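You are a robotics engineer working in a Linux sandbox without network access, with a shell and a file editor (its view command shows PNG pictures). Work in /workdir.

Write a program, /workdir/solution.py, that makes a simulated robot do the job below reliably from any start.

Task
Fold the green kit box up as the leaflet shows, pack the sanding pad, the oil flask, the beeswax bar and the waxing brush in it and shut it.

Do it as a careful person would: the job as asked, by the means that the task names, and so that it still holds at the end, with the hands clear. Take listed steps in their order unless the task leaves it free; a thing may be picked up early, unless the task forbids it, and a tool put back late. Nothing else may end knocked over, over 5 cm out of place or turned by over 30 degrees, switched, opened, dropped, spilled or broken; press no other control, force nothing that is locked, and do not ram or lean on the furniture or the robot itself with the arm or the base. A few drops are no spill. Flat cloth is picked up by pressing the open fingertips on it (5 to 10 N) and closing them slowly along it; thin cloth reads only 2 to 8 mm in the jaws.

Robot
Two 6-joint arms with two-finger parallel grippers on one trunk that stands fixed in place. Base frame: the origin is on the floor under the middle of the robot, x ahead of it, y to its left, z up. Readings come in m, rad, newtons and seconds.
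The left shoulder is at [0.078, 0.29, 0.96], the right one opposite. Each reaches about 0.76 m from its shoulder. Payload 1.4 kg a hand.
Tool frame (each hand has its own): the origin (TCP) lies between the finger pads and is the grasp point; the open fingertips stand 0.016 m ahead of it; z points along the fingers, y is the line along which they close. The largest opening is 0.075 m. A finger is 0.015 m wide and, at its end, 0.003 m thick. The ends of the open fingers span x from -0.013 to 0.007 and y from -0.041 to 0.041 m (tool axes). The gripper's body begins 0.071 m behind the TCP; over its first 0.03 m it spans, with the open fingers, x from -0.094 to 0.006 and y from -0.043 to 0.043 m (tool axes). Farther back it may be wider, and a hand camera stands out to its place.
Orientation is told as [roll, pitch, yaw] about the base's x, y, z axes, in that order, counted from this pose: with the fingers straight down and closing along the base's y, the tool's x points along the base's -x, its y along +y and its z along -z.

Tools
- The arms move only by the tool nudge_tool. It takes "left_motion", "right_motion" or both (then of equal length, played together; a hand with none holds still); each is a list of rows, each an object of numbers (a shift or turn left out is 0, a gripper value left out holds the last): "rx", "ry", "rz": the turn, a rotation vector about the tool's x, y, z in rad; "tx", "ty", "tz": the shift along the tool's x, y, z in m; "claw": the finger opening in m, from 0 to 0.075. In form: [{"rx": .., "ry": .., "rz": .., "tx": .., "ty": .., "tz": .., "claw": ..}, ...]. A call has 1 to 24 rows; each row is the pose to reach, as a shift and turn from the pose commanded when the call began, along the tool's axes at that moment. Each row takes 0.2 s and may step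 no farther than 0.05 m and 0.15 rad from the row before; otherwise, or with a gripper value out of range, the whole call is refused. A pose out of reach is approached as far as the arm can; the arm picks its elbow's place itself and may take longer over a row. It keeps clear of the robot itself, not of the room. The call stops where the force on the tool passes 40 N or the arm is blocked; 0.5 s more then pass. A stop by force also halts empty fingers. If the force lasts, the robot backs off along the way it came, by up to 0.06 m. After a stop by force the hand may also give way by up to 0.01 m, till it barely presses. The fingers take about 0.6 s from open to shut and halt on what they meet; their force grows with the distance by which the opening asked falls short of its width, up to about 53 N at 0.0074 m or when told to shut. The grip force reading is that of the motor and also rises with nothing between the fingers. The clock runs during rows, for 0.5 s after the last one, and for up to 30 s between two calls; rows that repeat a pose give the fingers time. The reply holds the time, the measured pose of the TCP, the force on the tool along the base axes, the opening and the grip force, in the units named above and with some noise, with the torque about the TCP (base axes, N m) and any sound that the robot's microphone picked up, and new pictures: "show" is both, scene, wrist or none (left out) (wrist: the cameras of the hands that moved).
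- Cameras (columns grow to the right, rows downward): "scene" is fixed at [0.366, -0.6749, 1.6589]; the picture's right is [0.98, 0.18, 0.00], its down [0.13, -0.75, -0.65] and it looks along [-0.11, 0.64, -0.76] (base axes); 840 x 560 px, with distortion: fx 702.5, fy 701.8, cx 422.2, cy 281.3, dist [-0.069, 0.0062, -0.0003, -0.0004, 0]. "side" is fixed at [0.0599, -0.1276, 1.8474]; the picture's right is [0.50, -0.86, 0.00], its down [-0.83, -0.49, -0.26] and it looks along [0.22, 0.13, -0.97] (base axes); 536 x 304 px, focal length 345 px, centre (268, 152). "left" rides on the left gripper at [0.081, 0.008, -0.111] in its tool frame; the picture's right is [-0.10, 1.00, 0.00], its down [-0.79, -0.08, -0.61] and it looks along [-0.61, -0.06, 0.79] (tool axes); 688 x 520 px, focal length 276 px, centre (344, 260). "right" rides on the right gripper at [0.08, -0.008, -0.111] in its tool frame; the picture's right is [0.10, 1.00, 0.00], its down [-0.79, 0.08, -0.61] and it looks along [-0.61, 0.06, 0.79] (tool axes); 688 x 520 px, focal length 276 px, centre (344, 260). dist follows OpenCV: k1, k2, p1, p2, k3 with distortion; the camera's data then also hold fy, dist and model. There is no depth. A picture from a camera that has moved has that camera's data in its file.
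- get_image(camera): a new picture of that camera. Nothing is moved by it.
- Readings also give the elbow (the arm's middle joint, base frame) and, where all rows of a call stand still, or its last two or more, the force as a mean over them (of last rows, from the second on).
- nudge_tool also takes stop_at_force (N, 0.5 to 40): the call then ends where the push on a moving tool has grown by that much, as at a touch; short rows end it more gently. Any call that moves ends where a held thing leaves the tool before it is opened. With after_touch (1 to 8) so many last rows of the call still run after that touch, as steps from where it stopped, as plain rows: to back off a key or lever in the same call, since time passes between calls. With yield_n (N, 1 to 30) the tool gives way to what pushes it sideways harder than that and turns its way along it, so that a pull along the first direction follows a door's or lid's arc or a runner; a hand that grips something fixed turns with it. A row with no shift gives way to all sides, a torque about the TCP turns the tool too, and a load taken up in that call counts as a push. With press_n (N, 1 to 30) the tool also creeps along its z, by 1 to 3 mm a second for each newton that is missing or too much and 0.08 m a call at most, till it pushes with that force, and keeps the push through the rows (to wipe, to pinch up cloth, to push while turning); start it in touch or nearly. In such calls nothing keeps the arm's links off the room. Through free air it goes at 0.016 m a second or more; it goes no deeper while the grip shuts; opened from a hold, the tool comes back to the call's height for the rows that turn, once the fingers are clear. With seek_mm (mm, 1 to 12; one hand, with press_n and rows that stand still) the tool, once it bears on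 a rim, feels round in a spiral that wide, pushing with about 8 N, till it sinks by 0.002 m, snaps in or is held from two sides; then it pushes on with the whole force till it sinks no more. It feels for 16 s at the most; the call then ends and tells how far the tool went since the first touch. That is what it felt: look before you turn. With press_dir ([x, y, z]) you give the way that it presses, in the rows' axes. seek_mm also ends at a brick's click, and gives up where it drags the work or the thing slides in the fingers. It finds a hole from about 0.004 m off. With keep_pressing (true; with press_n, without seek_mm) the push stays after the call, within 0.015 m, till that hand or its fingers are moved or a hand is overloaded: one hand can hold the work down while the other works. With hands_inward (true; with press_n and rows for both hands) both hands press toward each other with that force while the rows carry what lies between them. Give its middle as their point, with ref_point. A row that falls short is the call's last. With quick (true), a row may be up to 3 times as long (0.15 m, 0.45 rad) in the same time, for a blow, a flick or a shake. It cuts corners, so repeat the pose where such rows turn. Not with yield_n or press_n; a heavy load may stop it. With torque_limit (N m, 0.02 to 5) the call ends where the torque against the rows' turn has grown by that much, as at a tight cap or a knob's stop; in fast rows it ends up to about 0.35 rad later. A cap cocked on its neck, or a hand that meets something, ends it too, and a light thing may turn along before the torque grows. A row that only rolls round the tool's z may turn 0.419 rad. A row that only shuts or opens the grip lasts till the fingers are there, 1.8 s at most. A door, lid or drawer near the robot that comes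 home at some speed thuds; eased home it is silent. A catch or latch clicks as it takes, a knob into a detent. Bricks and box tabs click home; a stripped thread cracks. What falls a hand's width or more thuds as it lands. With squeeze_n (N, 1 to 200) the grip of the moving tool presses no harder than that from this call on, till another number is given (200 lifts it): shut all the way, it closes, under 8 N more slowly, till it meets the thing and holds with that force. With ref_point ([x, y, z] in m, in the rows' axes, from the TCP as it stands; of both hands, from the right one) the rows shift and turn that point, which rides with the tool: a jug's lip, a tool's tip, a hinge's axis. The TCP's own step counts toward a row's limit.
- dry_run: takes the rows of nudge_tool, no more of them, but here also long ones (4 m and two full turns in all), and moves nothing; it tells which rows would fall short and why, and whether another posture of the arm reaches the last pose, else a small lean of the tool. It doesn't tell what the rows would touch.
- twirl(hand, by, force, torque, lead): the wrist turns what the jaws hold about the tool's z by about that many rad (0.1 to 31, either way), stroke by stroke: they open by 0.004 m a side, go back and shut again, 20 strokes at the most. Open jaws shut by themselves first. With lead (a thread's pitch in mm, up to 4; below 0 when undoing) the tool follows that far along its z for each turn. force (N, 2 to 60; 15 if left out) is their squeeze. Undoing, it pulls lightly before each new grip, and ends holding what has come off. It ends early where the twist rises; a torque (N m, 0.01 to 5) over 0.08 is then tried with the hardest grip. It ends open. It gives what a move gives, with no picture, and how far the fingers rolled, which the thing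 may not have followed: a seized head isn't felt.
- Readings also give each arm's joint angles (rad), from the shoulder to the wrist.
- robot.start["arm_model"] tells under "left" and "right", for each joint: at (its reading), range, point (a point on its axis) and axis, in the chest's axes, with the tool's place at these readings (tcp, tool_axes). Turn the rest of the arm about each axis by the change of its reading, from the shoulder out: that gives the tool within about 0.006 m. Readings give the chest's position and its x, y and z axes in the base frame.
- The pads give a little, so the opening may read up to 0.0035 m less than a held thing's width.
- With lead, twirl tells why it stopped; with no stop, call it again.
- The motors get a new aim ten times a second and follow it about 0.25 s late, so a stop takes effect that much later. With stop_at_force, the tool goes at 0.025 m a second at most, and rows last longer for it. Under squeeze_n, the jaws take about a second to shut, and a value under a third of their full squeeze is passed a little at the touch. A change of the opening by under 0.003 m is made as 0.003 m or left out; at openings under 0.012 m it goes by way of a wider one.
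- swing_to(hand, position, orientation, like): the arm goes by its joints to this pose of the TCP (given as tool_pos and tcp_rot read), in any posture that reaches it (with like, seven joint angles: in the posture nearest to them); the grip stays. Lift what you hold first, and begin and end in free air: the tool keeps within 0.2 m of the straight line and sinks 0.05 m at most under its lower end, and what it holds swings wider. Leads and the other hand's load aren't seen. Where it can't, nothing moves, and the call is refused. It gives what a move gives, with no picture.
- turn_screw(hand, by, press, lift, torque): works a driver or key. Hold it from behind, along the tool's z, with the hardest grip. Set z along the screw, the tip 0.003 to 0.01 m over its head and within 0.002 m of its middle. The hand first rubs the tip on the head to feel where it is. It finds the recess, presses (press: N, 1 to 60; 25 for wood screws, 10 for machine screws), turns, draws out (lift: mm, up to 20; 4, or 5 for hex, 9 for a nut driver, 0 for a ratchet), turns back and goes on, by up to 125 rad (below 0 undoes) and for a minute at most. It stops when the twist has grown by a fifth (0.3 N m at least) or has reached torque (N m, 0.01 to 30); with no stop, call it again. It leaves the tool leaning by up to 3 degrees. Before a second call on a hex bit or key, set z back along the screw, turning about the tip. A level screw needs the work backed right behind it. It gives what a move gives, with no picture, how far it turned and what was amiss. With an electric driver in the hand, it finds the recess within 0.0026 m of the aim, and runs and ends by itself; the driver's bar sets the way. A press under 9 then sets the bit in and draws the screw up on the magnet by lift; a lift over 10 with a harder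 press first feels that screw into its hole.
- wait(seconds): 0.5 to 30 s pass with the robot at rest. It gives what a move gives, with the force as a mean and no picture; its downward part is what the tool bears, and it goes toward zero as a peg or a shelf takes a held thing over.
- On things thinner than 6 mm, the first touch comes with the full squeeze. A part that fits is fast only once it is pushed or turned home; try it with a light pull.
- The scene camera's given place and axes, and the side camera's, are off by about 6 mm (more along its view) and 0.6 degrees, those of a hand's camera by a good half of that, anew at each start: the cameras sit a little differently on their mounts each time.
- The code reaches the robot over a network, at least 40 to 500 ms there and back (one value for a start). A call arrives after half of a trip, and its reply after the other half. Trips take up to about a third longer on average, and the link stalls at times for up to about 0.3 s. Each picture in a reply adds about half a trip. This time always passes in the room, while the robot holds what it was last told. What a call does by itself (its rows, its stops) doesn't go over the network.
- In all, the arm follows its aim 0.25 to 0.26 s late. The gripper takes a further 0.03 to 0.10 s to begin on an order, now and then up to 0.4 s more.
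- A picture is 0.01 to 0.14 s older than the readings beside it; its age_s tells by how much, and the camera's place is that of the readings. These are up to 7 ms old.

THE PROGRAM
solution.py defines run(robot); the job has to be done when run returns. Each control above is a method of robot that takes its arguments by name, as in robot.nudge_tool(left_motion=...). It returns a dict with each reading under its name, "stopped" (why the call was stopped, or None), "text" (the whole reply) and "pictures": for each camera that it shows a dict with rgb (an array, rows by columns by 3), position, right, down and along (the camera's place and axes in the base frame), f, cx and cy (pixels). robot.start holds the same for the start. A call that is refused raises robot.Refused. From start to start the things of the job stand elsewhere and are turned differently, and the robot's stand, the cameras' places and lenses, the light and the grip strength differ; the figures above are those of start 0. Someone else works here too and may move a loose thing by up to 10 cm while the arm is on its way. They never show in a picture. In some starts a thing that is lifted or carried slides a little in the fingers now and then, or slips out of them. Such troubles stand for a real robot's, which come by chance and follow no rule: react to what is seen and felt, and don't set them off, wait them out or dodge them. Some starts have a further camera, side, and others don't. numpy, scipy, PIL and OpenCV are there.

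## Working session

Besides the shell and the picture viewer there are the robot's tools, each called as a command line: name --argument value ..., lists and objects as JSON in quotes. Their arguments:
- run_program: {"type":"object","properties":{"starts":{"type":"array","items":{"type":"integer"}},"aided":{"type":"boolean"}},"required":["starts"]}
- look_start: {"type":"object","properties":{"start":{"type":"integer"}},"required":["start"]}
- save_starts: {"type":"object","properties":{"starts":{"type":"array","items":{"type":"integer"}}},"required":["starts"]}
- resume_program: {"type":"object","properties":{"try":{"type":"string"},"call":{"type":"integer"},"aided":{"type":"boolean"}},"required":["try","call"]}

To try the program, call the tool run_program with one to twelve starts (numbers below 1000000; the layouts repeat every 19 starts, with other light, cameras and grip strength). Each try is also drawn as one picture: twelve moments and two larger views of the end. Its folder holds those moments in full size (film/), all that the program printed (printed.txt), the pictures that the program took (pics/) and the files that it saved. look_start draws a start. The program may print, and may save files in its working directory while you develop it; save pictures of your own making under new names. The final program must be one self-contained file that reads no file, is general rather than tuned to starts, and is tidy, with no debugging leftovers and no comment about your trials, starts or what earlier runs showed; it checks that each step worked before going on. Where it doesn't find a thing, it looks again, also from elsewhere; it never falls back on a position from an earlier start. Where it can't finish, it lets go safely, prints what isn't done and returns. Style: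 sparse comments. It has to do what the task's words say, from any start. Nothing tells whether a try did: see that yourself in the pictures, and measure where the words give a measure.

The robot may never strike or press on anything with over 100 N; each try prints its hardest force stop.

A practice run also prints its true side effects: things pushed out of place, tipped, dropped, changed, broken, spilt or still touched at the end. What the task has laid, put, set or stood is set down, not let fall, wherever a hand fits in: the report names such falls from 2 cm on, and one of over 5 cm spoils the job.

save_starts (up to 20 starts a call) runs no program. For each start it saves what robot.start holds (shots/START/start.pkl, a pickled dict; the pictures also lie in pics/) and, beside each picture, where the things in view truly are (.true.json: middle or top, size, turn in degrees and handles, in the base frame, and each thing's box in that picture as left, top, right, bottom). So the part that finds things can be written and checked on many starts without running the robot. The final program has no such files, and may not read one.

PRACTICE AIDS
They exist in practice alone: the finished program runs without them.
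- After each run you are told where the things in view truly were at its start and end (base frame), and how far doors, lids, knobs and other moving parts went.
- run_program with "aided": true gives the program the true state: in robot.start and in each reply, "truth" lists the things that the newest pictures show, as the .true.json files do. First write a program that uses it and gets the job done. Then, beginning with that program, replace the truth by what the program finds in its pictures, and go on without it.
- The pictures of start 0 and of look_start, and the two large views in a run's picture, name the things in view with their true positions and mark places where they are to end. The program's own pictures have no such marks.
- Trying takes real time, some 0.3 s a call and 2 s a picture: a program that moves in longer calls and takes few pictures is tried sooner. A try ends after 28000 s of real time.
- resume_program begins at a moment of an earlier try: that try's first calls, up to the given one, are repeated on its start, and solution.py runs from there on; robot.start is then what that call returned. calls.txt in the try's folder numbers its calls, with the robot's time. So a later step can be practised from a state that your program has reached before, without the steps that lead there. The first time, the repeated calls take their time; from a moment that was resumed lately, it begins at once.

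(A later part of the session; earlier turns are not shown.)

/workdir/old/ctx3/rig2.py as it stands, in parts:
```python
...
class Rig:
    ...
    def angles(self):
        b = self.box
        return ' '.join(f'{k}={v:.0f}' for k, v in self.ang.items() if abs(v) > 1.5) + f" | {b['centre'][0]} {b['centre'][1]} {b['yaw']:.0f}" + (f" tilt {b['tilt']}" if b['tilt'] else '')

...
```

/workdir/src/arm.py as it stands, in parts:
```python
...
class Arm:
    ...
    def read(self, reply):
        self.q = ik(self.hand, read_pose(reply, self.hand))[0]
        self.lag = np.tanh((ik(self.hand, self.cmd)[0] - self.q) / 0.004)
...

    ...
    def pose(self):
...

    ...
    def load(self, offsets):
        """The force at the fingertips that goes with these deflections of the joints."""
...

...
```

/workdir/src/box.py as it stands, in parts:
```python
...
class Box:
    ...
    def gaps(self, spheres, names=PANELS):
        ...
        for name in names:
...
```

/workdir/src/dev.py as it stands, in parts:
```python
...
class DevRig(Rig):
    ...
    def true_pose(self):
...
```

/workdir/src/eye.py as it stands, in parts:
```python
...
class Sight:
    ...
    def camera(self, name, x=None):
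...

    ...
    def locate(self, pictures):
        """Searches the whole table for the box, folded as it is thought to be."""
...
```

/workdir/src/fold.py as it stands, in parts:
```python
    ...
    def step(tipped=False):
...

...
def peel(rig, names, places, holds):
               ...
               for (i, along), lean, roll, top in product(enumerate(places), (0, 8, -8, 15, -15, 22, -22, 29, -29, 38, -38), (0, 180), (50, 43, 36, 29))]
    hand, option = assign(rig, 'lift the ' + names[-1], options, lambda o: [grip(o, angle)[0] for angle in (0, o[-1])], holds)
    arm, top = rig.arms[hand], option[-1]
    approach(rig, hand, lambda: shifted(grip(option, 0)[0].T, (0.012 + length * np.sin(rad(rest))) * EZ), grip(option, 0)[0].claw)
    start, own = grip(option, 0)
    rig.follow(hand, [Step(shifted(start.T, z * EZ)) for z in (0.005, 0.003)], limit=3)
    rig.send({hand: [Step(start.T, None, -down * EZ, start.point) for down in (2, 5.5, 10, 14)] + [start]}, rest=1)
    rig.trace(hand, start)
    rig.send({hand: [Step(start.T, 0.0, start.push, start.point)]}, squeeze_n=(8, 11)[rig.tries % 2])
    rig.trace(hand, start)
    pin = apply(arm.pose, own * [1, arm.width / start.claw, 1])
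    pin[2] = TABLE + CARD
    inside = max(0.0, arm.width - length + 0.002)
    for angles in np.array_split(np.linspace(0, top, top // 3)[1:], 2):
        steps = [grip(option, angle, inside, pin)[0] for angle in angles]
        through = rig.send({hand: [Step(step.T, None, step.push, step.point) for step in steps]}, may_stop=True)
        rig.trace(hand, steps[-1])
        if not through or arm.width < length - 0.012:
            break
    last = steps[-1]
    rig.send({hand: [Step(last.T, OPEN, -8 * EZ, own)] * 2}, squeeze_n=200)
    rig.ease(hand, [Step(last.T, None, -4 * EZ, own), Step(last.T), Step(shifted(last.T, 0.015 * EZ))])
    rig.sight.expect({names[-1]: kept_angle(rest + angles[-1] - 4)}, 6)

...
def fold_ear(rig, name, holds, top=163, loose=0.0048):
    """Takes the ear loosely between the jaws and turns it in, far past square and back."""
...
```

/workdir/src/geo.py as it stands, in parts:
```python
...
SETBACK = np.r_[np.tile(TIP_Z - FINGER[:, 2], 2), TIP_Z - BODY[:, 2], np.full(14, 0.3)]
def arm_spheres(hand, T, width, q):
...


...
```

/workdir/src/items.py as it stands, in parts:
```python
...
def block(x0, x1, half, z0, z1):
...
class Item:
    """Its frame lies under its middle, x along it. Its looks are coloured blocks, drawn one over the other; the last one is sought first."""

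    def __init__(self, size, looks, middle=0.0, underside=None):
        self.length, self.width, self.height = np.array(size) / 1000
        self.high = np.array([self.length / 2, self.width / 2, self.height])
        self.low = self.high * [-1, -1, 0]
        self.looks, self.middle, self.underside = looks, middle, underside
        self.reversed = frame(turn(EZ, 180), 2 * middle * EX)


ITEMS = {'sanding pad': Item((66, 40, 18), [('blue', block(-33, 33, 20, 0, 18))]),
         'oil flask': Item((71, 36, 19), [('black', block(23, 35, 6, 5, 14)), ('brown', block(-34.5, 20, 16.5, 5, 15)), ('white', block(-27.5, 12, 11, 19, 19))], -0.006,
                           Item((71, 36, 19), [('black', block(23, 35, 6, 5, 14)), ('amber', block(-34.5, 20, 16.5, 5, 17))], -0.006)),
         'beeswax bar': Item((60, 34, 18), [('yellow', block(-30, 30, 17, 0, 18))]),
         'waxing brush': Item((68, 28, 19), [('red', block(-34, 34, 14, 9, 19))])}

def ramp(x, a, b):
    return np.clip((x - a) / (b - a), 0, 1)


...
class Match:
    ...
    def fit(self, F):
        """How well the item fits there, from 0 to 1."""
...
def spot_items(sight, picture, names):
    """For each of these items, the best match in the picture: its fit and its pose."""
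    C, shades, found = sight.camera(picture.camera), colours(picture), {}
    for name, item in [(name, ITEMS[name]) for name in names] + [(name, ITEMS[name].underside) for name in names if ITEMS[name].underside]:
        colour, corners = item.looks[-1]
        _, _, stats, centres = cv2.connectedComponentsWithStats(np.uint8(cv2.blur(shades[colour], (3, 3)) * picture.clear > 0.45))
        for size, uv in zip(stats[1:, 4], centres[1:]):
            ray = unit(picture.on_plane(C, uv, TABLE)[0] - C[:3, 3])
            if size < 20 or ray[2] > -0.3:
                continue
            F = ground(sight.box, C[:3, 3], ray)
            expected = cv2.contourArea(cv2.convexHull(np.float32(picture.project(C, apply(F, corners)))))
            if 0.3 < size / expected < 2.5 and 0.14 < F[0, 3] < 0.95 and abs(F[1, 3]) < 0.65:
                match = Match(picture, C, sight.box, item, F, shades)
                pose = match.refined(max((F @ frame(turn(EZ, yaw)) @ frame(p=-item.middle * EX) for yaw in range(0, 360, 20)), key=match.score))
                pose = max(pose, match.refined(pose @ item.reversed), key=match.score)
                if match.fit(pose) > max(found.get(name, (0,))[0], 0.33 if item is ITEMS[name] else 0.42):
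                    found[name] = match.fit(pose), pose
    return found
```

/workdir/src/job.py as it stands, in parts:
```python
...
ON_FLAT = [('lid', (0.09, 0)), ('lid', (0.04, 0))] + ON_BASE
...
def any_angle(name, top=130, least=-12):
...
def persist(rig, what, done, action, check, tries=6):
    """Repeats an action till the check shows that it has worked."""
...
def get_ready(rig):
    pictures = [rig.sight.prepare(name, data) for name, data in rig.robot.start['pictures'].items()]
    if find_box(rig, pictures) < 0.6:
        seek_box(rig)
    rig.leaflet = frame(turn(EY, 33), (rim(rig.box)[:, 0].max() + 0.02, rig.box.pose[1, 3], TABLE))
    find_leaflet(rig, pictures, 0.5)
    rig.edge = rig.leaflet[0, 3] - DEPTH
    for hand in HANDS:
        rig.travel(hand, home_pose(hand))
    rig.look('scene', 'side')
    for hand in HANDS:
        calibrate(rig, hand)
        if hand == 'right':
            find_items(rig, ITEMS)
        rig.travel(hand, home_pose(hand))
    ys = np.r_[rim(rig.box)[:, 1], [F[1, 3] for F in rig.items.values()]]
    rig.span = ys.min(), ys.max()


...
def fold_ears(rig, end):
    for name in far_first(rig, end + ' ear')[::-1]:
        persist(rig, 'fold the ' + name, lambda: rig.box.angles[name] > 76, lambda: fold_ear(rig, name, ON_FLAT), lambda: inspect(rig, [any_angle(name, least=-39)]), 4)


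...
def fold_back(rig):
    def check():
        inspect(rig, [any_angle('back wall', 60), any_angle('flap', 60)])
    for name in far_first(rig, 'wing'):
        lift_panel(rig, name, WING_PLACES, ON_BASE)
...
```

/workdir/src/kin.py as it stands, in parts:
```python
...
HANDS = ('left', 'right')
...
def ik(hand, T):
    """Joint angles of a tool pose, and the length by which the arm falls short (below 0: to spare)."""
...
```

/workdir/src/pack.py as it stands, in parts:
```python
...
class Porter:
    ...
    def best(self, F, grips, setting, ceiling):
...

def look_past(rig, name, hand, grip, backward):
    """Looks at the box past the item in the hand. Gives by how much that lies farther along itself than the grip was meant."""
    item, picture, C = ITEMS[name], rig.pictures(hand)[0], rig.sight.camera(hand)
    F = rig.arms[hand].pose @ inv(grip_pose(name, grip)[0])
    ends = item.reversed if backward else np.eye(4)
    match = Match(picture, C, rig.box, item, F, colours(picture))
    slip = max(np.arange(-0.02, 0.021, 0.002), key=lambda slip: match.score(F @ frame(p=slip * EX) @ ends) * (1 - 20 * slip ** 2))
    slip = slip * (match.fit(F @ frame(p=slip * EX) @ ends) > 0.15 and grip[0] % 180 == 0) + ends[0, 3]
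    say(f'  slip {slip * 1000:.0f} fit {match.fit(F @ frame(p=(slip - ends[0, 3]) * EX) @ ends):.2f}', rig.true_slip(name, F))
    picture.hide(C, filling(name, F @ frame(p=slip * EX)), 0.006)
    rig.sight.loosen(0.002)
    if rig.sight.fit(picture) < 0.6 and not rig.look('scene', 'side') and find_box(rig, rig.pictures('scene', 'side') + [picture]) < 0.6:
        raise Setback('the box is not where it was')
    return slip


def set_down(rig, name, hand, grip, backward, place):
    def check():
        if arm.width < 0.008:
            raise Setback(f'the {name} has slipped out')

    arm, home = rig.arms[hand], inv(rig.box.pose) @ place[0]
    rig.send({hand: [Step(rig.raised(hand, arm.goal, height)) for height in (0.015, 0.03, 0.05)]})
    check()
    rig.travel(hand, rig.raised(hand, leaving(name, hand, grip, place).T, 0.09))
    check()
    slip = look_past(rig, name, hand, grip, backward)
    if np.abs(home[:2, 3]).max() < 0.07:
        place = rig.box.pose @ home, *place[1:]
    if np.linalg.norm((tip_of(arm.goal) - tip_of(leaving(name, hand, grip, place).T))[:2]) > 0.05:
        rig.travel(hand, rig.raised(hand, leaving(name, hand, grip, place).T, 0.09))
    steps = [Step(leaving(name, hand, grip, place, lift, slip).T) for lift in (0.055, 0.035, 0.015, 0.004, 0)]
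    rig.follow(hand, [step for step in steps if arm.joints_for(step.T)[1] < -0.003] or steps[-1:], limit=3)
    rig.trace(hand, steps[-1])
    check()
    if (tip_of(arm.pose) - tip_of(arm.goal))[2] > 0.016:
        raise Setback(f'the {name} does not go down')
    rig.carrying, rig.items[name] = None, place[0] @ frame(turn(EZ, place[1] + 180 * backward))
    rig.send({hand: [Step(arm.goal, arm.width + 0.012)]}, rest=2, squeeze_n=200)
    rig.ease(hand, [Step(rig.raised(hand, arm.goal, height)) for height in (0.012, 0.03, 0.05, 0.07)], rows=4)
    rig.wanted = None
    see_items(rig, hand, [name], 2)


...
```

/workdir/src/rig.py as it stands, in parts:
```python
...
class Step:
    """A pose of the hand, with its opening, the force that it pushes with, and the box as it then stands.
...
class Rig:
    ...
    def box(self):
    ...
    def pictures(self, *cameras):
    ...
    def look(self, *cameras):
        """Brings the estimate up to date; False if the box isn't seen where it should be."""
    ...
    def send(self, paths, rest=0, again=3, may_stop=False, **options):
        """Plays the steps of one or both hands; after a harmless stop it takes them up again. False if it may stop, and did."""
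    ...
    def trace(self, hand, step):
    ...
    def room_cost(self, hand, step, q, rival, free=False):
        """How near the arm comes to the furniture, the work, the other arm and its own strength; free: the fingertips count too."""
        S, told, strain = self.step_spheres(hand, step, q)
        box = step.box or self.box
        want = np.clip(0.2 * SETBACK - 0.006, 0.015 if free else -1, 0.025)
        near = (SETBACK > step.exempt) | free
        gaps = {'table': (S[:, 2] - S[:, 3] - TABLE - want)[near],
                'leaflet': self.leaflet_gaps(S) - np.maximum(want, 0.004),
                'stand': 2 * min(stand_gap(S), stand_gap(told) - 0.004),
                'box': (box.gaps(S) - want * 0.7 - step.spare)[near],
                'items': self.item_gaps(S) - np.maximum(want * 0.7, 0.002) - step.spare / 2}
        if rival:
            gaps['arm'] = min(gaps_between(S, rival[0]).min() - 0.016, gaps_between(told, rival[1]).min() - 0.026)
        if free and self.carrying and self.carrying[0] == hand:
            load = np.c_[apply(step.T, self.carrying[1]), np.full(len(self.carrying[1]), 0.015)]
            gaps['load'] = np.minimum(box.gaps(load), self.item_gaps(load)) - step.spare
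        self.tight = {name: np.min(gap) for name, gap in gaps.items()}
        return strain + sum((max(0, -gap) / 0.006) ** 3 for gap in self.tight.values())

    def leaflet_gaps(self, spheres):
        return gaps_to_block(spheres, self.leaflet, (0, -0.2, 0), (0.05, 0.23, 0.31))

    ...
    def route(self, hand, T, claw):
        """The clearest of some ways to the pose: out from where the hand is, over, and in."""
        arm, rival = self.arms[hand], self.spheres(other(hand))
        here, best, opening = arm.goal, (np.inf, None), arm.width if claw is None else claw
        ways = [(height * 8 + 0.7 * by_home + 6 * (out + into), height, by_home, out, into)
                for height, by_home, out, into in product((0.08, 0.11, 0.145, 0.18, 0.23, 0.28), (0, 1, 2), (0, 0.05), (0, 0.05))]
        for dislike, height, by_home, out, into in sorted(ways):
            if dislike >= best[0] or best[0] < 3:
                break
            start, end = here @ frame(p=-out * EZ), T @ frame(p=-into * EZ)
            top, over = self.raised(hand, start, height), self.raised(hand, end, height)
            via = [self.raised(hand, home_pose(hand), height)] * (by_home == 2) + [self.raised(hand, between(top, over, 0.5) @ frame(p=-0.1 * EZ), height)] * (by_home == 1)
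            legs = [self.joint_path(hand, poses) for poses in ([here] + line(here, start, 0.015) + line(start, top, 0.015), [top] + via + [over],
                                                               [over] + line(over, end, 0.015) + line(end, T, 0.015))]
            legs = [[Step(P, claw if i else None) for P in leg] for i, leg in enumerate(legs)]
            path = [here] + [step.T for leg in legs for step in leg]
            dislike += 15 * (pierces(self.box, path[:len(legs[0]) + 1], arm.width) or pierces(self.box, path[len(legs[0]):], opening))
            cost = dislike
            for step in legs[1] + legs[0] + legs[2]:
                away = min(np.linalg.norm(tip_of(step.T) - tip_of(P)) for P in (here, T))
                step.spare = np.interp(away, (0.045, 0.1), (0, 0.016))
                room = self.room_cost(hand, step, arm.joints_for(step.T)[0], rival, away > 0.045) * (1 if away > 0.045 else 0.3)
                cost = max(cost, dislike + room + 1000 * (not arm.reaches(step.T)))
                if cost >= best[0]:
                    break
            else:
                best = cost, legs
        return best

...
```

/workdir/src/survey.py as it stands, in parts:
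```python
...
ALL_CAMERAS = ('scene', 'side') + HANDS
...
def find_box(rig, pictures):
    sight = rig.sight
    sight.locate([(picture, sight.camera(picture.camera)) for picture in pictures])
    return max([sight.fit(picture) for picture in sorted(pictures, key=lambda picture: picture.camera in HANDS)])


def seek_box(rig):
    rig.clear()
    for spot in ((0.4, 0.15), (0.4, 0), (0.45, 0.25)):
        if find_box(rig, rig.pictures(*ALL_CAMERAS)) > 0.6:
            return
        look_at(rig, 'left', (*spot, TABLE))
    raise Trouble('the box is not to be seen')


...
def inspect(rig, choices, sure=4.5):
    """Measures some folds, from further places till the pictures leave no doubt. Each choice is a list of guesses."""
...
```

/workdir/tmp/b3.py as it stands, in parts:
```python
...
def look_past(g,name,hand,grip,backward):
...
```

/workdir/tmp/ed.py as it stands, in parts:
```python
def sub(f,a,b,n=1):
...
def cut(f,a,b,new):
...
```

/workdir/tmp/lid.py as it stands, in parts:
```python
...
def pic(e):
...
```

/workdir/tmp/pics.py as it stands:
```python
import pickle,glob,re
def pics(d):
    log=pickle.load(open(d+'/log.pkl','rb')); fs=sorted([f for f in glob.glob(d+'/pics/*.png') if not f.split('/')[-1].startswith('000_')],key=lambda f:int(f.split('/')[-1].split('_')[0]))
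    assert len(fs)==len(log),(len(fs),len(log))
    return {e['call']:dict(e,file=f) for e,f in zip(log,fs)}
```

```bash
cd /workdir; python3 tmp/show.py 054_start105 2 0.7 708 732 737 740; python3 - <<'E'
import pickle,numpy as np
np.set_printoptions(precision=3,suppress=True,linewidth=170)
rec,_=pickle.load(open('runs/054_start105/record.pkl','rb'))
for r in rec:
    if r['call'] in (733,734,735):
        print(r['call'],r['reply']['text'][-200:].replace('\n',' '), r['reply']['right_wrist_force'])
        for T,c in r['rows']['right'][::3]+r['rows']['right'][-1:]: print('  ',T[:3,3],T[:3,2],'cam',(T@[.08,0,-.111,1])[:3],c)
        if r['call']==733: print([x for x in r['reply']['truth'] if x['name']=='leaflet'])
E
```

```text
733 1.0991] right joints allow a turn about the tool's z of: [0.175, -1.571] chest position: [-0.0004, 0.0001, 0.96] chest axes: [[1.0, 0.0, 0.0002], [0.0, 1.0, 0.0], [-0.0002, 0.0, 1.0]] stops so far: 17 [-3.1, -0.3, 6.9]
   [0.445 0.092 0.866] [ 0.346  0.172 -0.922] cam [0.332 0.077 0.941] None
   [0.444 0.089 0.897] [ 0.329  0.155 -0.931] cam [0.332 0.075 0.974] None
   [0.511 0.053 0.883] [ 0.418  0.131 -0.899] cam [0.395 0.066 0.955] 0.0
   [0.571 0.01  0.877] [ 0.497  0.104 -0.862] cam [0.458 0.046 0.945] 0.0
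   [ 0.625 -0.045  0.873] [ 0.572  0.059 -0.818] cam [0.52  0.013 0.94 ] 0.0
   [ 0.673 -0.109  0.872] [ 0.638 -0.005 -0.77 ] cam [ 0.58  -0.034  0.939] 0.0
   [ 0.709 -0.183  0.874] [ 0.692 -0.084 -0.717] cam [ 0.631 -0.094  0.943] 0.0
   [ 0.735 -0.264  0.878] [ 0.731 -0.177 -0.66 ] cam [ 0.672 -0.166  0.95 ] 0.0
   [ 0.74  -0.292  0.852] [ 0.74  -0.21  -0.639] cam [ 0.682 -0.193  0.926] 0.0
[{'name': 'leaflet', 'centre': [0.655, -0.116, 0.88], 'size': [0.42, 0.193, 0.265], 'yaw': -53.0, 'tilt': 4, 'foot_top_z': [0.74, 1.019]}]
734  1.0688] right joints allow a turn about the tool's z of: [0.175, -3.84] chest position: [-0.0004, 0.0001, 0.96] chest axes: [[1.0, 0.0, 0.0003], [0.0, 1.0, 0.0], [-0.0003, 0.0, 1.0]] stops so far: 17 [-3.7, -3.3, 7.3]
   [ 0.74  -0.292  0.824] [ 0.739 -0.21  -0.64 ] cam [ 0.682 -0.192  0.898] 0.0
   [ 0.74  -0.292  0.785] [ 0.742 -0.21  -0.636] cam [ 0.682 -0.192  0.858] 0.0
   [ 0.74  -0.292  0.785] [ 0.742 -0.21  -0.636] cam [ 0.682 -0.192  0.858] 0.0
735  1.0679] right joints allow a turn about the tool's z of: [0.175, -3.84] chest position: [-0.0004, 0.0001, 0.96] chest axes: [[1.0, 0.0, 0.0003], [0.0, 1.0, 0.0], [-0.0003, 0.0, 1.0]] stops so far: 17 [-8.0, -2.9, 6.2]
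   [ 0.74  -0.292  0.785] [ 0.743 -0.21  -0.636] cam [ 0.682 -0.192  0.858] 0.03
   [ 0.74  -0.292  0.785] [ 0.743 -0.21  -0.636] cam [ 0.682 -0.192  0.858] 0.03
```

View /workdir/tmp/a.png

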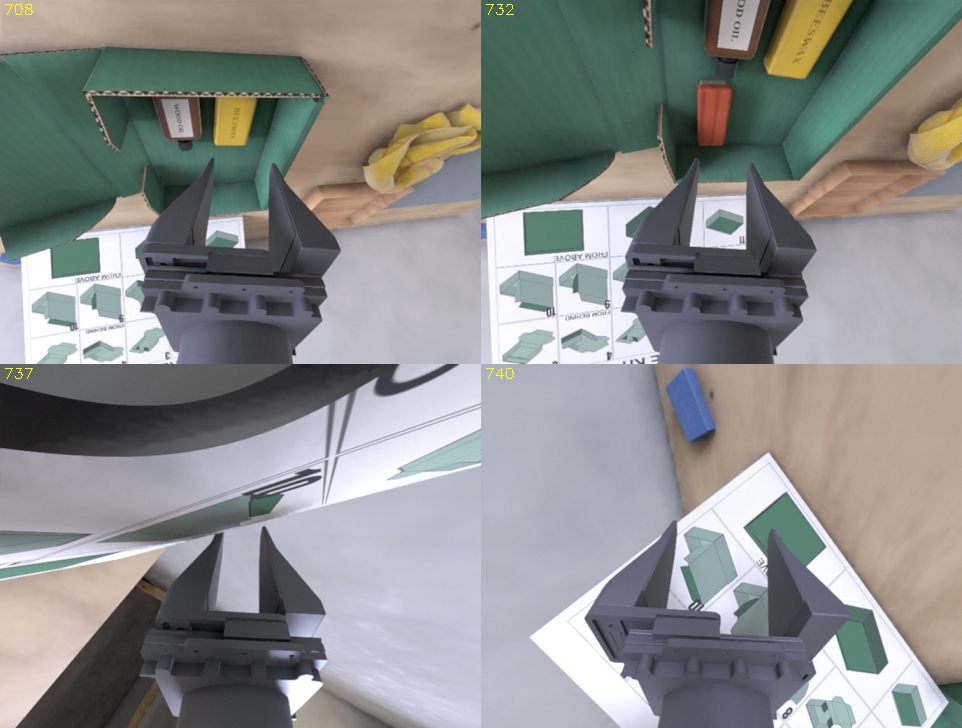

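```bash
cd /workdir; export OMP_NUM_THREADS=1 OPENBLAS_NUM_THREADS=1; cat tmp/off.py | head -30; cat > tmp/lf2.py <<'E'
__name__='x'
exec(open('/workdir/tmp/lid.py').read())
np.set_printoptions(precision=3)
for d,call in (('054_start105',733),('054_start97',750),('052_start86',660),('052_start78',758)):
    P=pics('/workdir/runs/'+d); c=max(k for k in P if k<call); g,_=pic(P[c]); rec,_=pickle.load(open('/workdir/runs/'+d+'/record.pkl','rb'))
    t=[x for r in rec for x in r['reply'].get('truth') or [] if x['name']=='leaflet'][0]
    print(d,c,'model',g.leaflet[:3,3],g.leaflet[:3,1],'true',t['centre'],t['size'],t['yaw'],'box off',g.box.pose[:2,3]-g.true_pose()[:2,3])
    for r in rec:
        if c<r['call']<=call+1 and 'right' in r['rows']:
            a=g.arms['right']; o=[]
            for T,cl in r['rows']['right']:
                q=ik('right',T)[0]; S=arm_spheres('right',a.true_pose(q,np.zeros(6)),cl or 0,q); gp=g.leaflet_gaps(S); o.append(f'{gp.min()*1000:.0f}@{SETBACK[gp.argmin()]*100:.0f}')
            print(r['call'],*o)
E
python3 tmp/lf2.py; grep -h TRAVEL runs/054_start{105,97}/log.txt | head
```

```text
# offline: load a checkpoint
import sys,glob,os; os.chdir('/workdir/tmp')
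for f in 'kin arm box geo eye items rig survey fold place pack shut job dev'.split():
    if os.path.exists(f'/workdir/src/{f}.py'): exec(compile(open(f'/workdir/src/{f}.py').read(), f, 'exec'))
def ck(run,mark):
    g=DevRig.__new__(DevRig); restore(g, zlib.decompress(base64.b64decode(open(glob.glob(f'/workdir/runs/{run}*/ck_{mark}_*.txt')[0]).read()))); return g
def why(g,hand,steps,rival=None):
    for s in steps:
        c,q=g.reach_cost(hand,s.T); r=g.room_cost(hand,s,q,rival); print(f'  reach {c:.1f} room {r:.1f}',deg(q).round(),{k:round(v*1000) for k,v in g.tight.items() if v<0})
class Ideal:
    """a robot that goes exactly where it's told"""
    class Refused(Exception): pass
    def __init__(s,g): s.g=g; s.w={h:g.arms[h].width for h in HANDS}; s.calls=0; s.rows=0
    def reply(s):
        r=dict(stopped=None,text='click click',time=0)
        for h,a in s.g.arms.items():
            T=fk(h,a.aim); r.update({h+'_tool_pos':T[:3,3],h+'_tcp_rot':Rot.from_matrix(T[:3,:3]@DOWN.T).as_euler('xyz'),h+'_width':s.w[h],h+"_grip_force":0,h+"_joint angles":[0]*7,h+'_wrist_force':np.zeros(3)})
        return r
    def nudge_tool(s,**k):
        s.calls+=1
        for h in HANDS:
            for w in k.get(h+'_motion') or []: s.w[h]=w.get('claw',s.w[h]) if k.get('squeeze_n',99)>20 else 0.035 if k['squeeze_n']==20 else s.w[h]; s.rows+=1
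            if k.get('squeeze_n')==40 and k.get(h+'_motion'): s.w[h]=0.01
        return s.reply()
    def wait(s,**k): return s.reply()
    def swing_to(s,**k): return s.reply()
def dry(g):
    g.robot=Ideal(g); g.look=lambda *c:1.0; g.snap=lambda *c:None; g.mark=lambda n:None; g.clicks=0; g.record=[]
def fresh(n):
    """a rig at a start, with the box found"""
054_start105 732 model [ 0.648 -0.02   0.74 ] [-0.026  1.     0.   ] true [0.738, -0.017, 0.873] [0.42, 0.193, 0.265] -89.0 box off [-0.006  0.002]
733 228@0 240@0 246@0 246@0 224@0 202@0 184@0 165@0 148@0 131@0 115@0 100@0 86@0 72@0 59@0 47@0 38@0 28@0 20@0 12@0 10@0 35@1 62@1 59@3
734 55@4 44@14 36@14 36@14
054_start97 749 model [0.542 0.031 0.74 ] [0.052 0.999 0.   ] true [0.644, 0.025, 0.873] [0.42, 0.193, 0.265] -92.0 box off [-0.011 -0.001]
750 209@7 192@7 181@7 170@7 162@7 156@7 152@7 151@7 150@0 128@0 90@0 54@0 21@0 15@0 24@7 44@7 44@7 43@8 42@8 42@8
751 37@8 37@8 37@8
052_start86 659 model [ 0.648 -0.02   0.74 ] [-0.017  1.     0.   ] true [0.738, -0.017, 0.873] [0.42, 0.193, 0.265] -89.0 box off [-0.005  0.005]
660 223@7 239@7 254@7 254@7 223@7 199@0 176@0 155@0 134@0 114@0 96@0 79@0 63@0 48@0 36@0 24@0 15@0 7@0 22@0 58@0 58@0 58@0 58@0 57@0
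661 58@1 58@1
052_start78 757 model [0.55  0.027 0.74 ] [0.035 0.999 0.   ] true [0.642, 0.025, 0.873] [0.42, 0.193, 0.265] -92.0 box off [-0.01  0.  ]
758 228@8 242@8 255@8 255@8 209@8 183@7 158@7 134@7 112@7 92@7 74@7 57@7 43@7 29@0 15@0 12@0 28@0 49@0 67@0 64@7 54@7 49@7 48@7 48@7
  TRAVEL right cost 20
```

```bash
cd /workdir; export OMP_NUM_THREADS=1 OPENBLAS_NUM_THREADS=1; python3 - <<'E'
import sys; sys.path.insert(0,'tmp'); from ed import *
sub('rig',"""                'leaflet': self.leaflet_gaps(S) - np.maximum(want, 0.004),""","""                'leaflet': self.leaflet_gaps(S) - np.maximum(want, 0.004) - 1.4 * step.spare * free,""")
sub('rig',"""np.maximum(want * 0.7, 0.002) - step.spare / 2}""","""np.maximum(want * 0.7, 0.002 if self.wanted else 0.006) - step.spare / 2}""")
sub('rig',"""        self.tight = {name: np.min(gap) for name, gap in gaps.items()}
        return strain + sum((max(0, -gap) / 0.006) ** 3 for gap in self.tight.values())
""","""        self.tight = {name: np.min(gap) for name, gap in gaps.items()}
        unease = sum((max(0, 1.1 * step.spare - np.min(gaps[name])) / 0.012) ** 2 for name in ('leaflet', 'box', 'load') if free and name in gaps)
        return strain + unease + sum((max(0, -np.min(gap)) / 0.006) ** 3 for gap in gaps.values())
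""")
sub('rig',"(0, -0.2, 0), (0.05, 0.23, 0.31)","(0, -0.212, 0), (0.05, 0.225, 0.31)")
sub('rig',"if dislike >= best[0] or best[0] < 3:","if dislike >= best[0] or best[0] < 2:")
sub('survey',"""    sight = rig.sight
    sight.locate([(picture, sight.camera(picture.camera)) for picture in pictures])
    return max([sight.fit(picture) for picture in sorted(pictures, key=lambda picture: picture.camera in HANDS)])
""","""    sight, before = rig.sight, rig.sight.x.copy()
    sight.locate([(picture, sight.camera(picture.camera)) for picture in pictures])
    found = max([sight.fit(picture) for picture in sorted(pictures, key=lambda picture: picture.camera in HANDS)]) > 0.6
    if not found:
        sight.x[:] = before
    return found
""")
sub('survey',"if find_box(rig, rig.pictures(*ALL_CAMERAS)) > 0.6:","if find_box(rig, rig.pictures(*ALL_CAMERAS)):")
sub('job',"if find_box(rig, pictures) < 0.6:","if not find_box(rig, pictures):")
sub('pack',"""def look_past(rig, name, hand, grip, backward):""","""def look_past(rig, name, hand, grip, backward, needs_box):""")
sub('pack',"""    if rig.sight.fit(picture) < 0.6 and not rig.look('scene', 'side') and find_box(rig, rig.pictures('scene', 'side') + [picture]) < 0.6:""",
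"""    if rig.sight.fit(picture) < 0.6 and needs_box and not rig.look('scene', 'side') and not find_box(rig, rig.pictures('scene', 'side') + [picture]):""")
sub('pack',"""    slip = look_past(rig, name, hand, grip, backward)
    if np.abs(home[:2, 3]).max() < 0.07:
""","""    in_tray = np.abs(home[:2, 3]).max() < 0.07
    slip = look_past(rig, name, hand, grip, backward, in_tray)
    if in_tray:
""")
sub('fold',"""    rig.send({hand: [Step(start.T, 0.0, start.push, start.point)]}, squeeze_n=(8, 11)[rig.tries % 2])
    rig.trace(hand, start)
""","""    light = (8, 11)[rig.tries % 2]
    for more, share in ((0, 1), (6, 0.85), (13, 0.7)):  # friction may stall the jaws short of the edge
        rig.send({hand: [Step(start.T, 0.0, start.push * [1, 1, share], start.point)]}, squeeze_n=light + more)
        rig.trace(hand, start)
        if arm.width < start.claw - 0.0062:
            break
""")
sub('fold',"step.push, step.point) for step in steps]}, may_stop=True)","step.push, step.point) for step in steps]}, may_stop=True, squeeze_n=light)")
sub('job',"""        persist(rig, 'fold the ' + name, lambda: rig.box.angles[name] > 76, lambda: fold_ear(rig, name, ON_FLAT), lambda: inspect(rig, [any_angle(name, least=-39)]), 4)
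""","""        persist(rig, 'fold the ' + name, lambda: rig.box.angles[name] > (80 if end == 'back' and rig.tries < 3 else 76), lambda: fold_ear(rig, name, ON_FLAT),
                lambda: inspect(rig, [any_angle(name, least=-39)]), 5)
""")
sub('job',"""        inspect(rig, [any_angle('back wall', 60), any_angle('flap', 60)])
""","""        inspect(rig, [[{'back wall': wall, 'lid': lid} for wall, lid in product(range(-3, 43, 3), (0, 4, 9, 15, 22))], any_angle('flap', 60)])
""")
sub('items',"""    \"\"\"Its frame lies under its middle, x along it. Its looks are coloured blocks, drawn one over the other; the last one is sought first.\"\"\"

    def __init__(self, size, looks, middle=0.0, underside=None):""","""    \"\"\"Its frame lies under its middle, x along it. Its looks are coloured blocks, drawn one over the other; the last one is sought first.\"\"\"

    def __init__(self, size, looks, toppled=None, middle=0.0):""")
sub('items',"""self.looks, self.middle, self.underside = looks, middle, underside""","""self.looks, self.middle, self.toppled = looks, middle, toppled and Item(size, toppled, middle=middle)""")
cut('items',"ITEMS = {","def ramp","""ITEMS = {'sanding pad': Item((66, 40, 18), [('blue', block(-33, 33, 20, 0, 18))], [('blue', block(-33, 33, 9, 0, 40))]),
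         'oil flask': Item((71, 36, 19), [('black', block(23, 35, 6, 5, 14)), ('brown', block(-34.5, 20, 16.5, 5, 15)), ('white', block(-27.5, 12, 11, 19, 19))],
                           [('black', block(23, 35, 6, 5, 14)), ('amber', block(-34.5, 20, 16.5, 5, 17))], -0.006),
         'beeswax bar': Item((60, 34, 18), [('yellow', block(-30, 30, 17, 0, 18))], [('yellow', block(-30, 30, 9, 0, 34))]),
         'waxing brush': Item((68, 28, 19), [('red', block(-34, 34, 14, 9, 19))], [('red', block(-34, 34, 5.5, 0, 28))])}


""")
sub('items',"""[(name, ITEMS[name].underside) for name in names if ITEMS[name].underside]:""","""[(name, ITEMS[name].toppled) for name in names]:
        if item is not ITEMS[name] and found.get(name, (0,))[0] > 0.5:
            continue""")
sub('items',"""max(found.get(name, (0,))[0], 0.33 if item is ITEMS[name] else 0.42):""","""max(found.get(name, (0,))[0], 0.33) + 0.09 * (item is not ITEMS[name]):""")
E
grep -n "find_box\|underside" src/*.py tmp/b3.py tmp/b4.py tmp/off.py | cut -c1-150; sed -n '/^def spot_items/,$p' src/items.py | head -12; cat tmp/ed.py; grep -n "see . \|TROUBLE" runs/054_start112/log.txt | tail -22 | cut -c1-120
```

```text
src/job.py:55:    if not find_box(rig, pictures):
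src/pack.py:203:    if rig.sight.fit(picture) < 0.6 and needs_box and not rig.look('scene', 'side') and not find_box(rig, rig.pictures('scene', 'side'
src/survey.py:8:def find_box(rig, pictures):
src/survey.py:20:        if find_box(rig, rig.pictures(*ALL_CAMERAS)):
tmp/off.py:36:    find_box(g,P); g.leaflet=find_leaflet(g,P)
def spot_items(sight, picture, names):
    """For each of these items, the best match in the picture: its fit and its pose."""
    C, shades, found = sight.camera(picture.camera), colours(picture), {}
    for name, item in [(name, ITEMS[name]) for name in names] + [(name, ITEMS[name].toppled) for name in names]:
        if item is not ITEMS[name] and found.get(name, (0,))[0] > 0.5:
            continue
        colour, corners = item.looks[-1]
        _, _, stats, centres = cv2.connectedComponentsWithStats(np.uint8(cv2.blur(shades[colour], (3, 3)) * picture.clear > 0.45))
        for size, uv in zip(stats[1:, 4], centres[1:]):
            ray = unit(picture.on_plane(C, uv, TABLE)[0] - C[:3, 3])
            if size < 20 or ray[2] > -0.3:
                continue
def sub(f,a,b,n=1):
    f='/workdir/'+(f if '.' in f else f'src/{f}.py'); s=open(f).read(); assert a in s,(f,a); open(f,'w').write(s.replace(a,b) if n==0 else s.replace(a,b,n))
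def cut(f,a,b,new):
    f='/workdir/'+(f if '.' in f else f'src/{f}.py'); s=open(f).read(); i=s.index(a); j=s.index(b,i) if b else len(s); open(f,'w').write(s[:i]+new+s[j:])
12:  27 see r pad [-1. -4.] -1 flask [-1.  2.] -0 bar [ 1. -1.] -0 brush [-1. -0.] -0
517:  666 see r pad [-0.  1.] -0 flask [1. 0.] -0 bar [ 1. -2.] 1
525:  686 see r brush [-0. 10.] 1 tilt 73
538:  715 see r brush [0. 3.] 1 tilt 73
540:  720 see r pad [-0. -0.] -1
543:  723 see r pad [-0.  1.] -0
556:  739 see r pad [-0. -0.] 0
558:  744 see r bar [ 1. -2.] 2
561:  747 see r bar [ 1. -2.] 2
574:  763 see r bar [-1.  0.] 0
576:  768 see r flask [1. 2.] 1
579:  771 see r flask [2. 3.] -1
592:  787 see r flask [0. 1.] -0
605:  816 see r brush [-1.  3.] -0 tilt 73
629:TROUBLE could not find the waxing brush
```

```bash
cd /workdir; export OMP_NUM_THREADS=1 OPENBLAS_NUM_THREADS=1; grep -n -A8 "def spotted" src/dev.py | cut -c1-220; cat > tmp/tp.py <<'E'
__name__='x'
exec(open('/workdir/tmp/lid.py').read())
for d in sys.argv[1:]:
    P=pics('/workdir/runs/'+d); L=open('/workdir/runs/'+d+'/log.txt').read(); out=[];n=0
    for c in [int(x) for x in re.findall(r'\n  (\d+) see ',L)][:26]:
        if c not in P: continue
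        g,p=pic(P[c]); eye=g.sight.camera(p.camera)[:3,3]; off=g.box.pose[:2,3]-g.true_pose()[:2,3]
        new=spot_items(g.sight,p,list(ITEMS)); keep={k:ITEMS[k].toppled for k in ITEMS}
        for k in ITEMS:
            if 'flask' not in k: ITEMS[k].toppled=ITEMS[k]
        old=spot_items(g.sight,p,list(ITEMS))
        for k in ITEMS: ITEMS[k].toppled=keep[k]
        for k,(f,F) in new.items():
            n+=1
            if f>0.38 and abs(f-old.get(k,(0,))[0])>1e-6 and np.linalg.norm(eye-F[:3,3])<0.42:
                t=g.things[k]; e=lambda F:((F[:2,3]-off-t['centre'][:2])*1000).round()
                out.append(f"{c} {k.split()[1]} {old.get(k,(0,))[0]:.2f}{e(old[k][1]) if k in old else ''}->{f:.2f}{e(F)} t{t.get('tilt')}")
    print(d,n,*out,sep='\n  ')
E
python3 tmp/tp.py 054_start112 054_start99 > tmp/o1 2>&1 & python3 tmp/tp.py 054_start101 054_start103 054_start108 054_start104 > tmp/o2 2>&1; wait; cat tmp/o1 tmp/o2
```

```text
107:    def spotted(self, found, hand):
108-        out = []
109-        for k, F in found.items():
110-            t = self.things.get(k)
111-            if t and 'green kit box' in self.things:
112-                D = inv(frame(turn(EZ, t['yaw']), t['centre'])) @ self.true_pose() @ inv(self.box.pose) @ F
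113-                out.append(f"{k.split()[1]} {(D[:2, 3] * 1000).round()} {(deg(np.arctan2(D[1, 0], D[0, 0])) + 90) % (360 if 'flask' in k else 180) - 90:.0f}" + (f" tilt {t['tilt']}" if t.get('tilt') else ''))
114-        say(f'  {self.calls} see', hand[0], *out)
115-    def true_slip(self, name, F):
054_start112
  66
  668 brush 0.00->0.86[-2.  6.] t73
  676 brush 0.00->0.53[-1.  6.] t73
  680 brush 0.00->0.69[-3.  4.] t73
  686 brush 0.48[-4.  9.]->0.94[-3.  5.] t73
  691 brush 0.00->0.79[0. 3.] t73
  695 brush 0.00->0.83[-1.  4.] t73
  697 brush 0.00->0.90[-3.  3.] t73
  705 brush 0.37[-2.  5.]->0.65[-2.  6.] t73
  709 brush 0.00->0.88[-3.  2.] t73
054_start99
  41
  28 brush 0.48[ 3. -2.]->0.60[2. 0.] t0
  857 bar 0.00->0.43[ 60. 192.] t0
054_start101
  41
054_start103
  38
  765 bar 0.45[-0. -1.]->0.54[-3. -4.] t0
054_start108
  32
054_start104
  37
```

```bash
cd /workdir; export OMP_NUM_THREADS=1 OPENBLAS_NUM_THREADS=1; python3 - <<'E'
import sys; sys.path.insert(0,'tmp'); from ed import *
sub('items',", [('yellow', block(-30, 30, 9, 0, 34))]),","),")
sub('items',"[(name, ITEMS[name].toppled) for name in names]:","[(name, ITEMS[name].toppled) for name in names if ITEMS[name].toppled]:")
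E
sed -n '/^ITEMS/,/^def ramp/p' src/items.py | cut -c1-200; grep -nE "trace|planned\(|\.mark\(|checked\(|spotted\(|true_slip|say\(|travel_cost|\.tight|as why" src/{kin,arm,box,geo,eye,items,rig,survey,fold,place,pack,shut,job}.py | grep -vE "^\S+\s+rig\.trace\(|^\S+\s+say\(" | cut -c1-170; sed -n 80,133p src/dev.py | cut -c1-200
```

```text
ITEMS = {'sanding pad': Item((66, 40, 18), [('blue', block(-33, 33, 20, 0, 18))], [('blue', block(-33, 33, 9, 0, 40))]),
         'oil flask': Item((71, 36, 19), [('black', block(23, 35, 6, 5, 14)), ('brown', block(-34.5, 20, 16.5, 5, 15)), ('white', block(-27.5, 12, 11, 19, 19))],
                           [('black', block(23, 35, 6, 5, 14)), ('amber', block(-34.5, 20, 16.5, 5, 17))], -0.006),
         'beeswax bar': Item((60, 34, 18), [('yellow', block(-30, 30, 17, 0, 18))]),
         'waxing brush': Item((68, 28, 19), [('red', block(-34, 34, 14, 9, 19))], [('red', block(-34, 34, 5.5, 0, 28))])}


def ramp(x, a, b):
src/rig.py:101:            except self.robot.Refused as why:
src/rig.py:204:                self.trace(hand, step)
src/rig.py:205:                along and self.trace(other(hand), along[i])
src/rig.py:220:    def trace(self, hand, step):
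src/rig.py:273:        self.tight = {name: np.min(gap) for name, gap in gaps.items()}
src/rig.py:360:        self.travel_cost, legs = self.route(hand, T, claw)
src/survey.py:105:    rig.checked(choices, margin, len(before))
src/survey.py:118:    rig.spotted(found, hand)
src/fold.py:122:    rig.planned(hand, what, plans[hand][0], plans[hand][1], steps_of)
src/fold.py:162:    rig.planned(hand, what, (option, hold), cost, lambda _: steps_of(option))
src/fold.py:359:    rig.mark('rolled')
src/place.py:87:        except Setback as why:
src/pack.py:111:        if plan: say(f'{plan[0][0]} carry {name}', plan[1], (apply(inv(rig.box.pose), plan[2][0][:3, 3])[:2] * 1000).round(), plan[2][1:], f'cost {cost:.1
src/pack.py:122:        if plan: say(f'{plan[0][0]} carry {self.name} aside', plan[1], (plan[2][0][:2, 3] * 1000).round(), plan[2][1:], f'cost {cost:.1f}')
src/pack.py:244:        except Setback as why:
src/pack.py:266:        except Setback as why:
src/pack.py:310:        except Setback as why:
src/shut.py:173:    rig.checked([LID_SHAPES], 0, 0)
src/job.py:23:        except Setback as why:
src/job.py:173:        except Setback as why:
src/job.py:185:        except Exception as why:
    def held_state(self):
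        if self.holder:
            a = self.arms[self.holder]; say('   holder', self.holder, 'tip err', (apply(a.pose, self.holding.point) - apply(self.holding.T, self.holding.point)) * 1000, 'load', a.load(a.spring - a.q),
    def planned(self, hand, what, option, cost, steps_of):
        tight = {}; reach = 0; self.held_state()
        for s in steps_of(option):
            c, q = self.reach_cost(hand, s.T); reach = max(reach, c); self.room_cost(hand, s, q, self.spheres(other(hand)))
            for k, v in self.tight.items(): tight[k] = min(v, tight.get(k, 1))
        say(f'{hand[0]} {what}', str(option).replace('np.float64', ''), f'cost {cost:.1f} reach {reach:.1f}', {k: round(v * 1000) for k, v in tight.items() if v < 0})
    def pictures(self, *cams):
        out = Rig.pictures(self, *cams)
        for i, p in enumerate(out): self.log.append(dict(cam=p.camera, call=self.calls - len(out) + 1 + i, state=zlib.compress(dump(self))))
        return out
    def look(self, *cams):
        tips = {h: apply(inv(self.box.pose), tip_of(self.arms[h].pose)) for h in cams if h in HANDS}
        f = max(self.sight.fit(picture) for picture in self.pictures(*cams))
        say(f'  {self.calls} look', *cams, f'{f:.2f}', *[(apply(inv(self.box.pose), tip_of(self.arms[h].pose)) - t) * 1000 for h, t in tips.items()], self.errors())
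        return f > 0.6
    def errors(self):
        if 'green kit box' not in self.things: return ''
        B = self.true_pose(); b = self.box
        return ('' if self.sight.tipped else f'pose {(b.pose[:2, 3] - B[:2, 3]) * 1000} {deg(wrap(self.sight.x[58] - np.arctan2(B[1, 0], B[0, 0]))):.1f} ') + ' '.join(f'{short(k)}:{b.angles[k]:.0f}/{v
    def checked(self, choices, margin, views):
        b = self.box
        bad = [n for c in choices for n in c[0] if abs(sum(self.true[k] - b.angles[k] for k in c[0])) > 8]
        say('=>', self.calls, self.status(), f'|| m {margin:.0f} v{views}', self.errors(), 'BADEST' if bad else '')
        if bad and self.help: self.sight.expect({n: self.true[n] for n in bad}, 3)
    def spotted(self, found, hand):
        out = []
        for k, F in found.items():
            t = self.things.get(k)
            if t and 'green kit box' in self.things:
                D = inv(frame(turn(EZ, t['yaw']), t['centre'])) @ self.true_pose() @ inv(self.box.pose) @ F
                out.append(f"{k.split()[1]} {(D[:2, 3] * 1000).round()} {(deg(np.arctan2(D[1, 0], D[0, 0])) + 90) % (360 if 'flask' in k else 180) - 90:.0f}" + (f" tilt {t['tilt']}" if t.get('tilt') e
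        say(f'  {self.calls} see', hand[0], *out)
    def true_slip(self, name, F):
        t = self.things.get(name)
        return '' if not t or 'green kit box' not in self.things else apply(inv(F) @ self.box.pose @ inv(self.true_pose()), t['centre']) * 1000
    def travel(self, h, T, claw=None):
        Rig.travel(self, h, T, claw)
        if self.travel_cost > 12: say(f'  TRAVEL {h} cost {self.travel_cost:.0f}')
    def snap(self, *cams): self.pictures(*cams)
def run(robot):
    global LOG
    LOG = open('log.txt', 'w')
    g = DevRig(robot, STATE)
    try: play(g)
    except Trouble as e: say('TROUBLE', e); print('TROUBLE', e)
    except Exception:
        import traceback; say('CRASH', traceback.format_exc())
    finally:
        say('END', g.calls, g.time, g.status())
        pickle.dump(g.log, open('log.pkl', 'wb')); pickle.dump((g.record, {h: a.__dict__ for h, a in g.arms.items()}), open('record.pkl', 'wb'))
STATE = None
```

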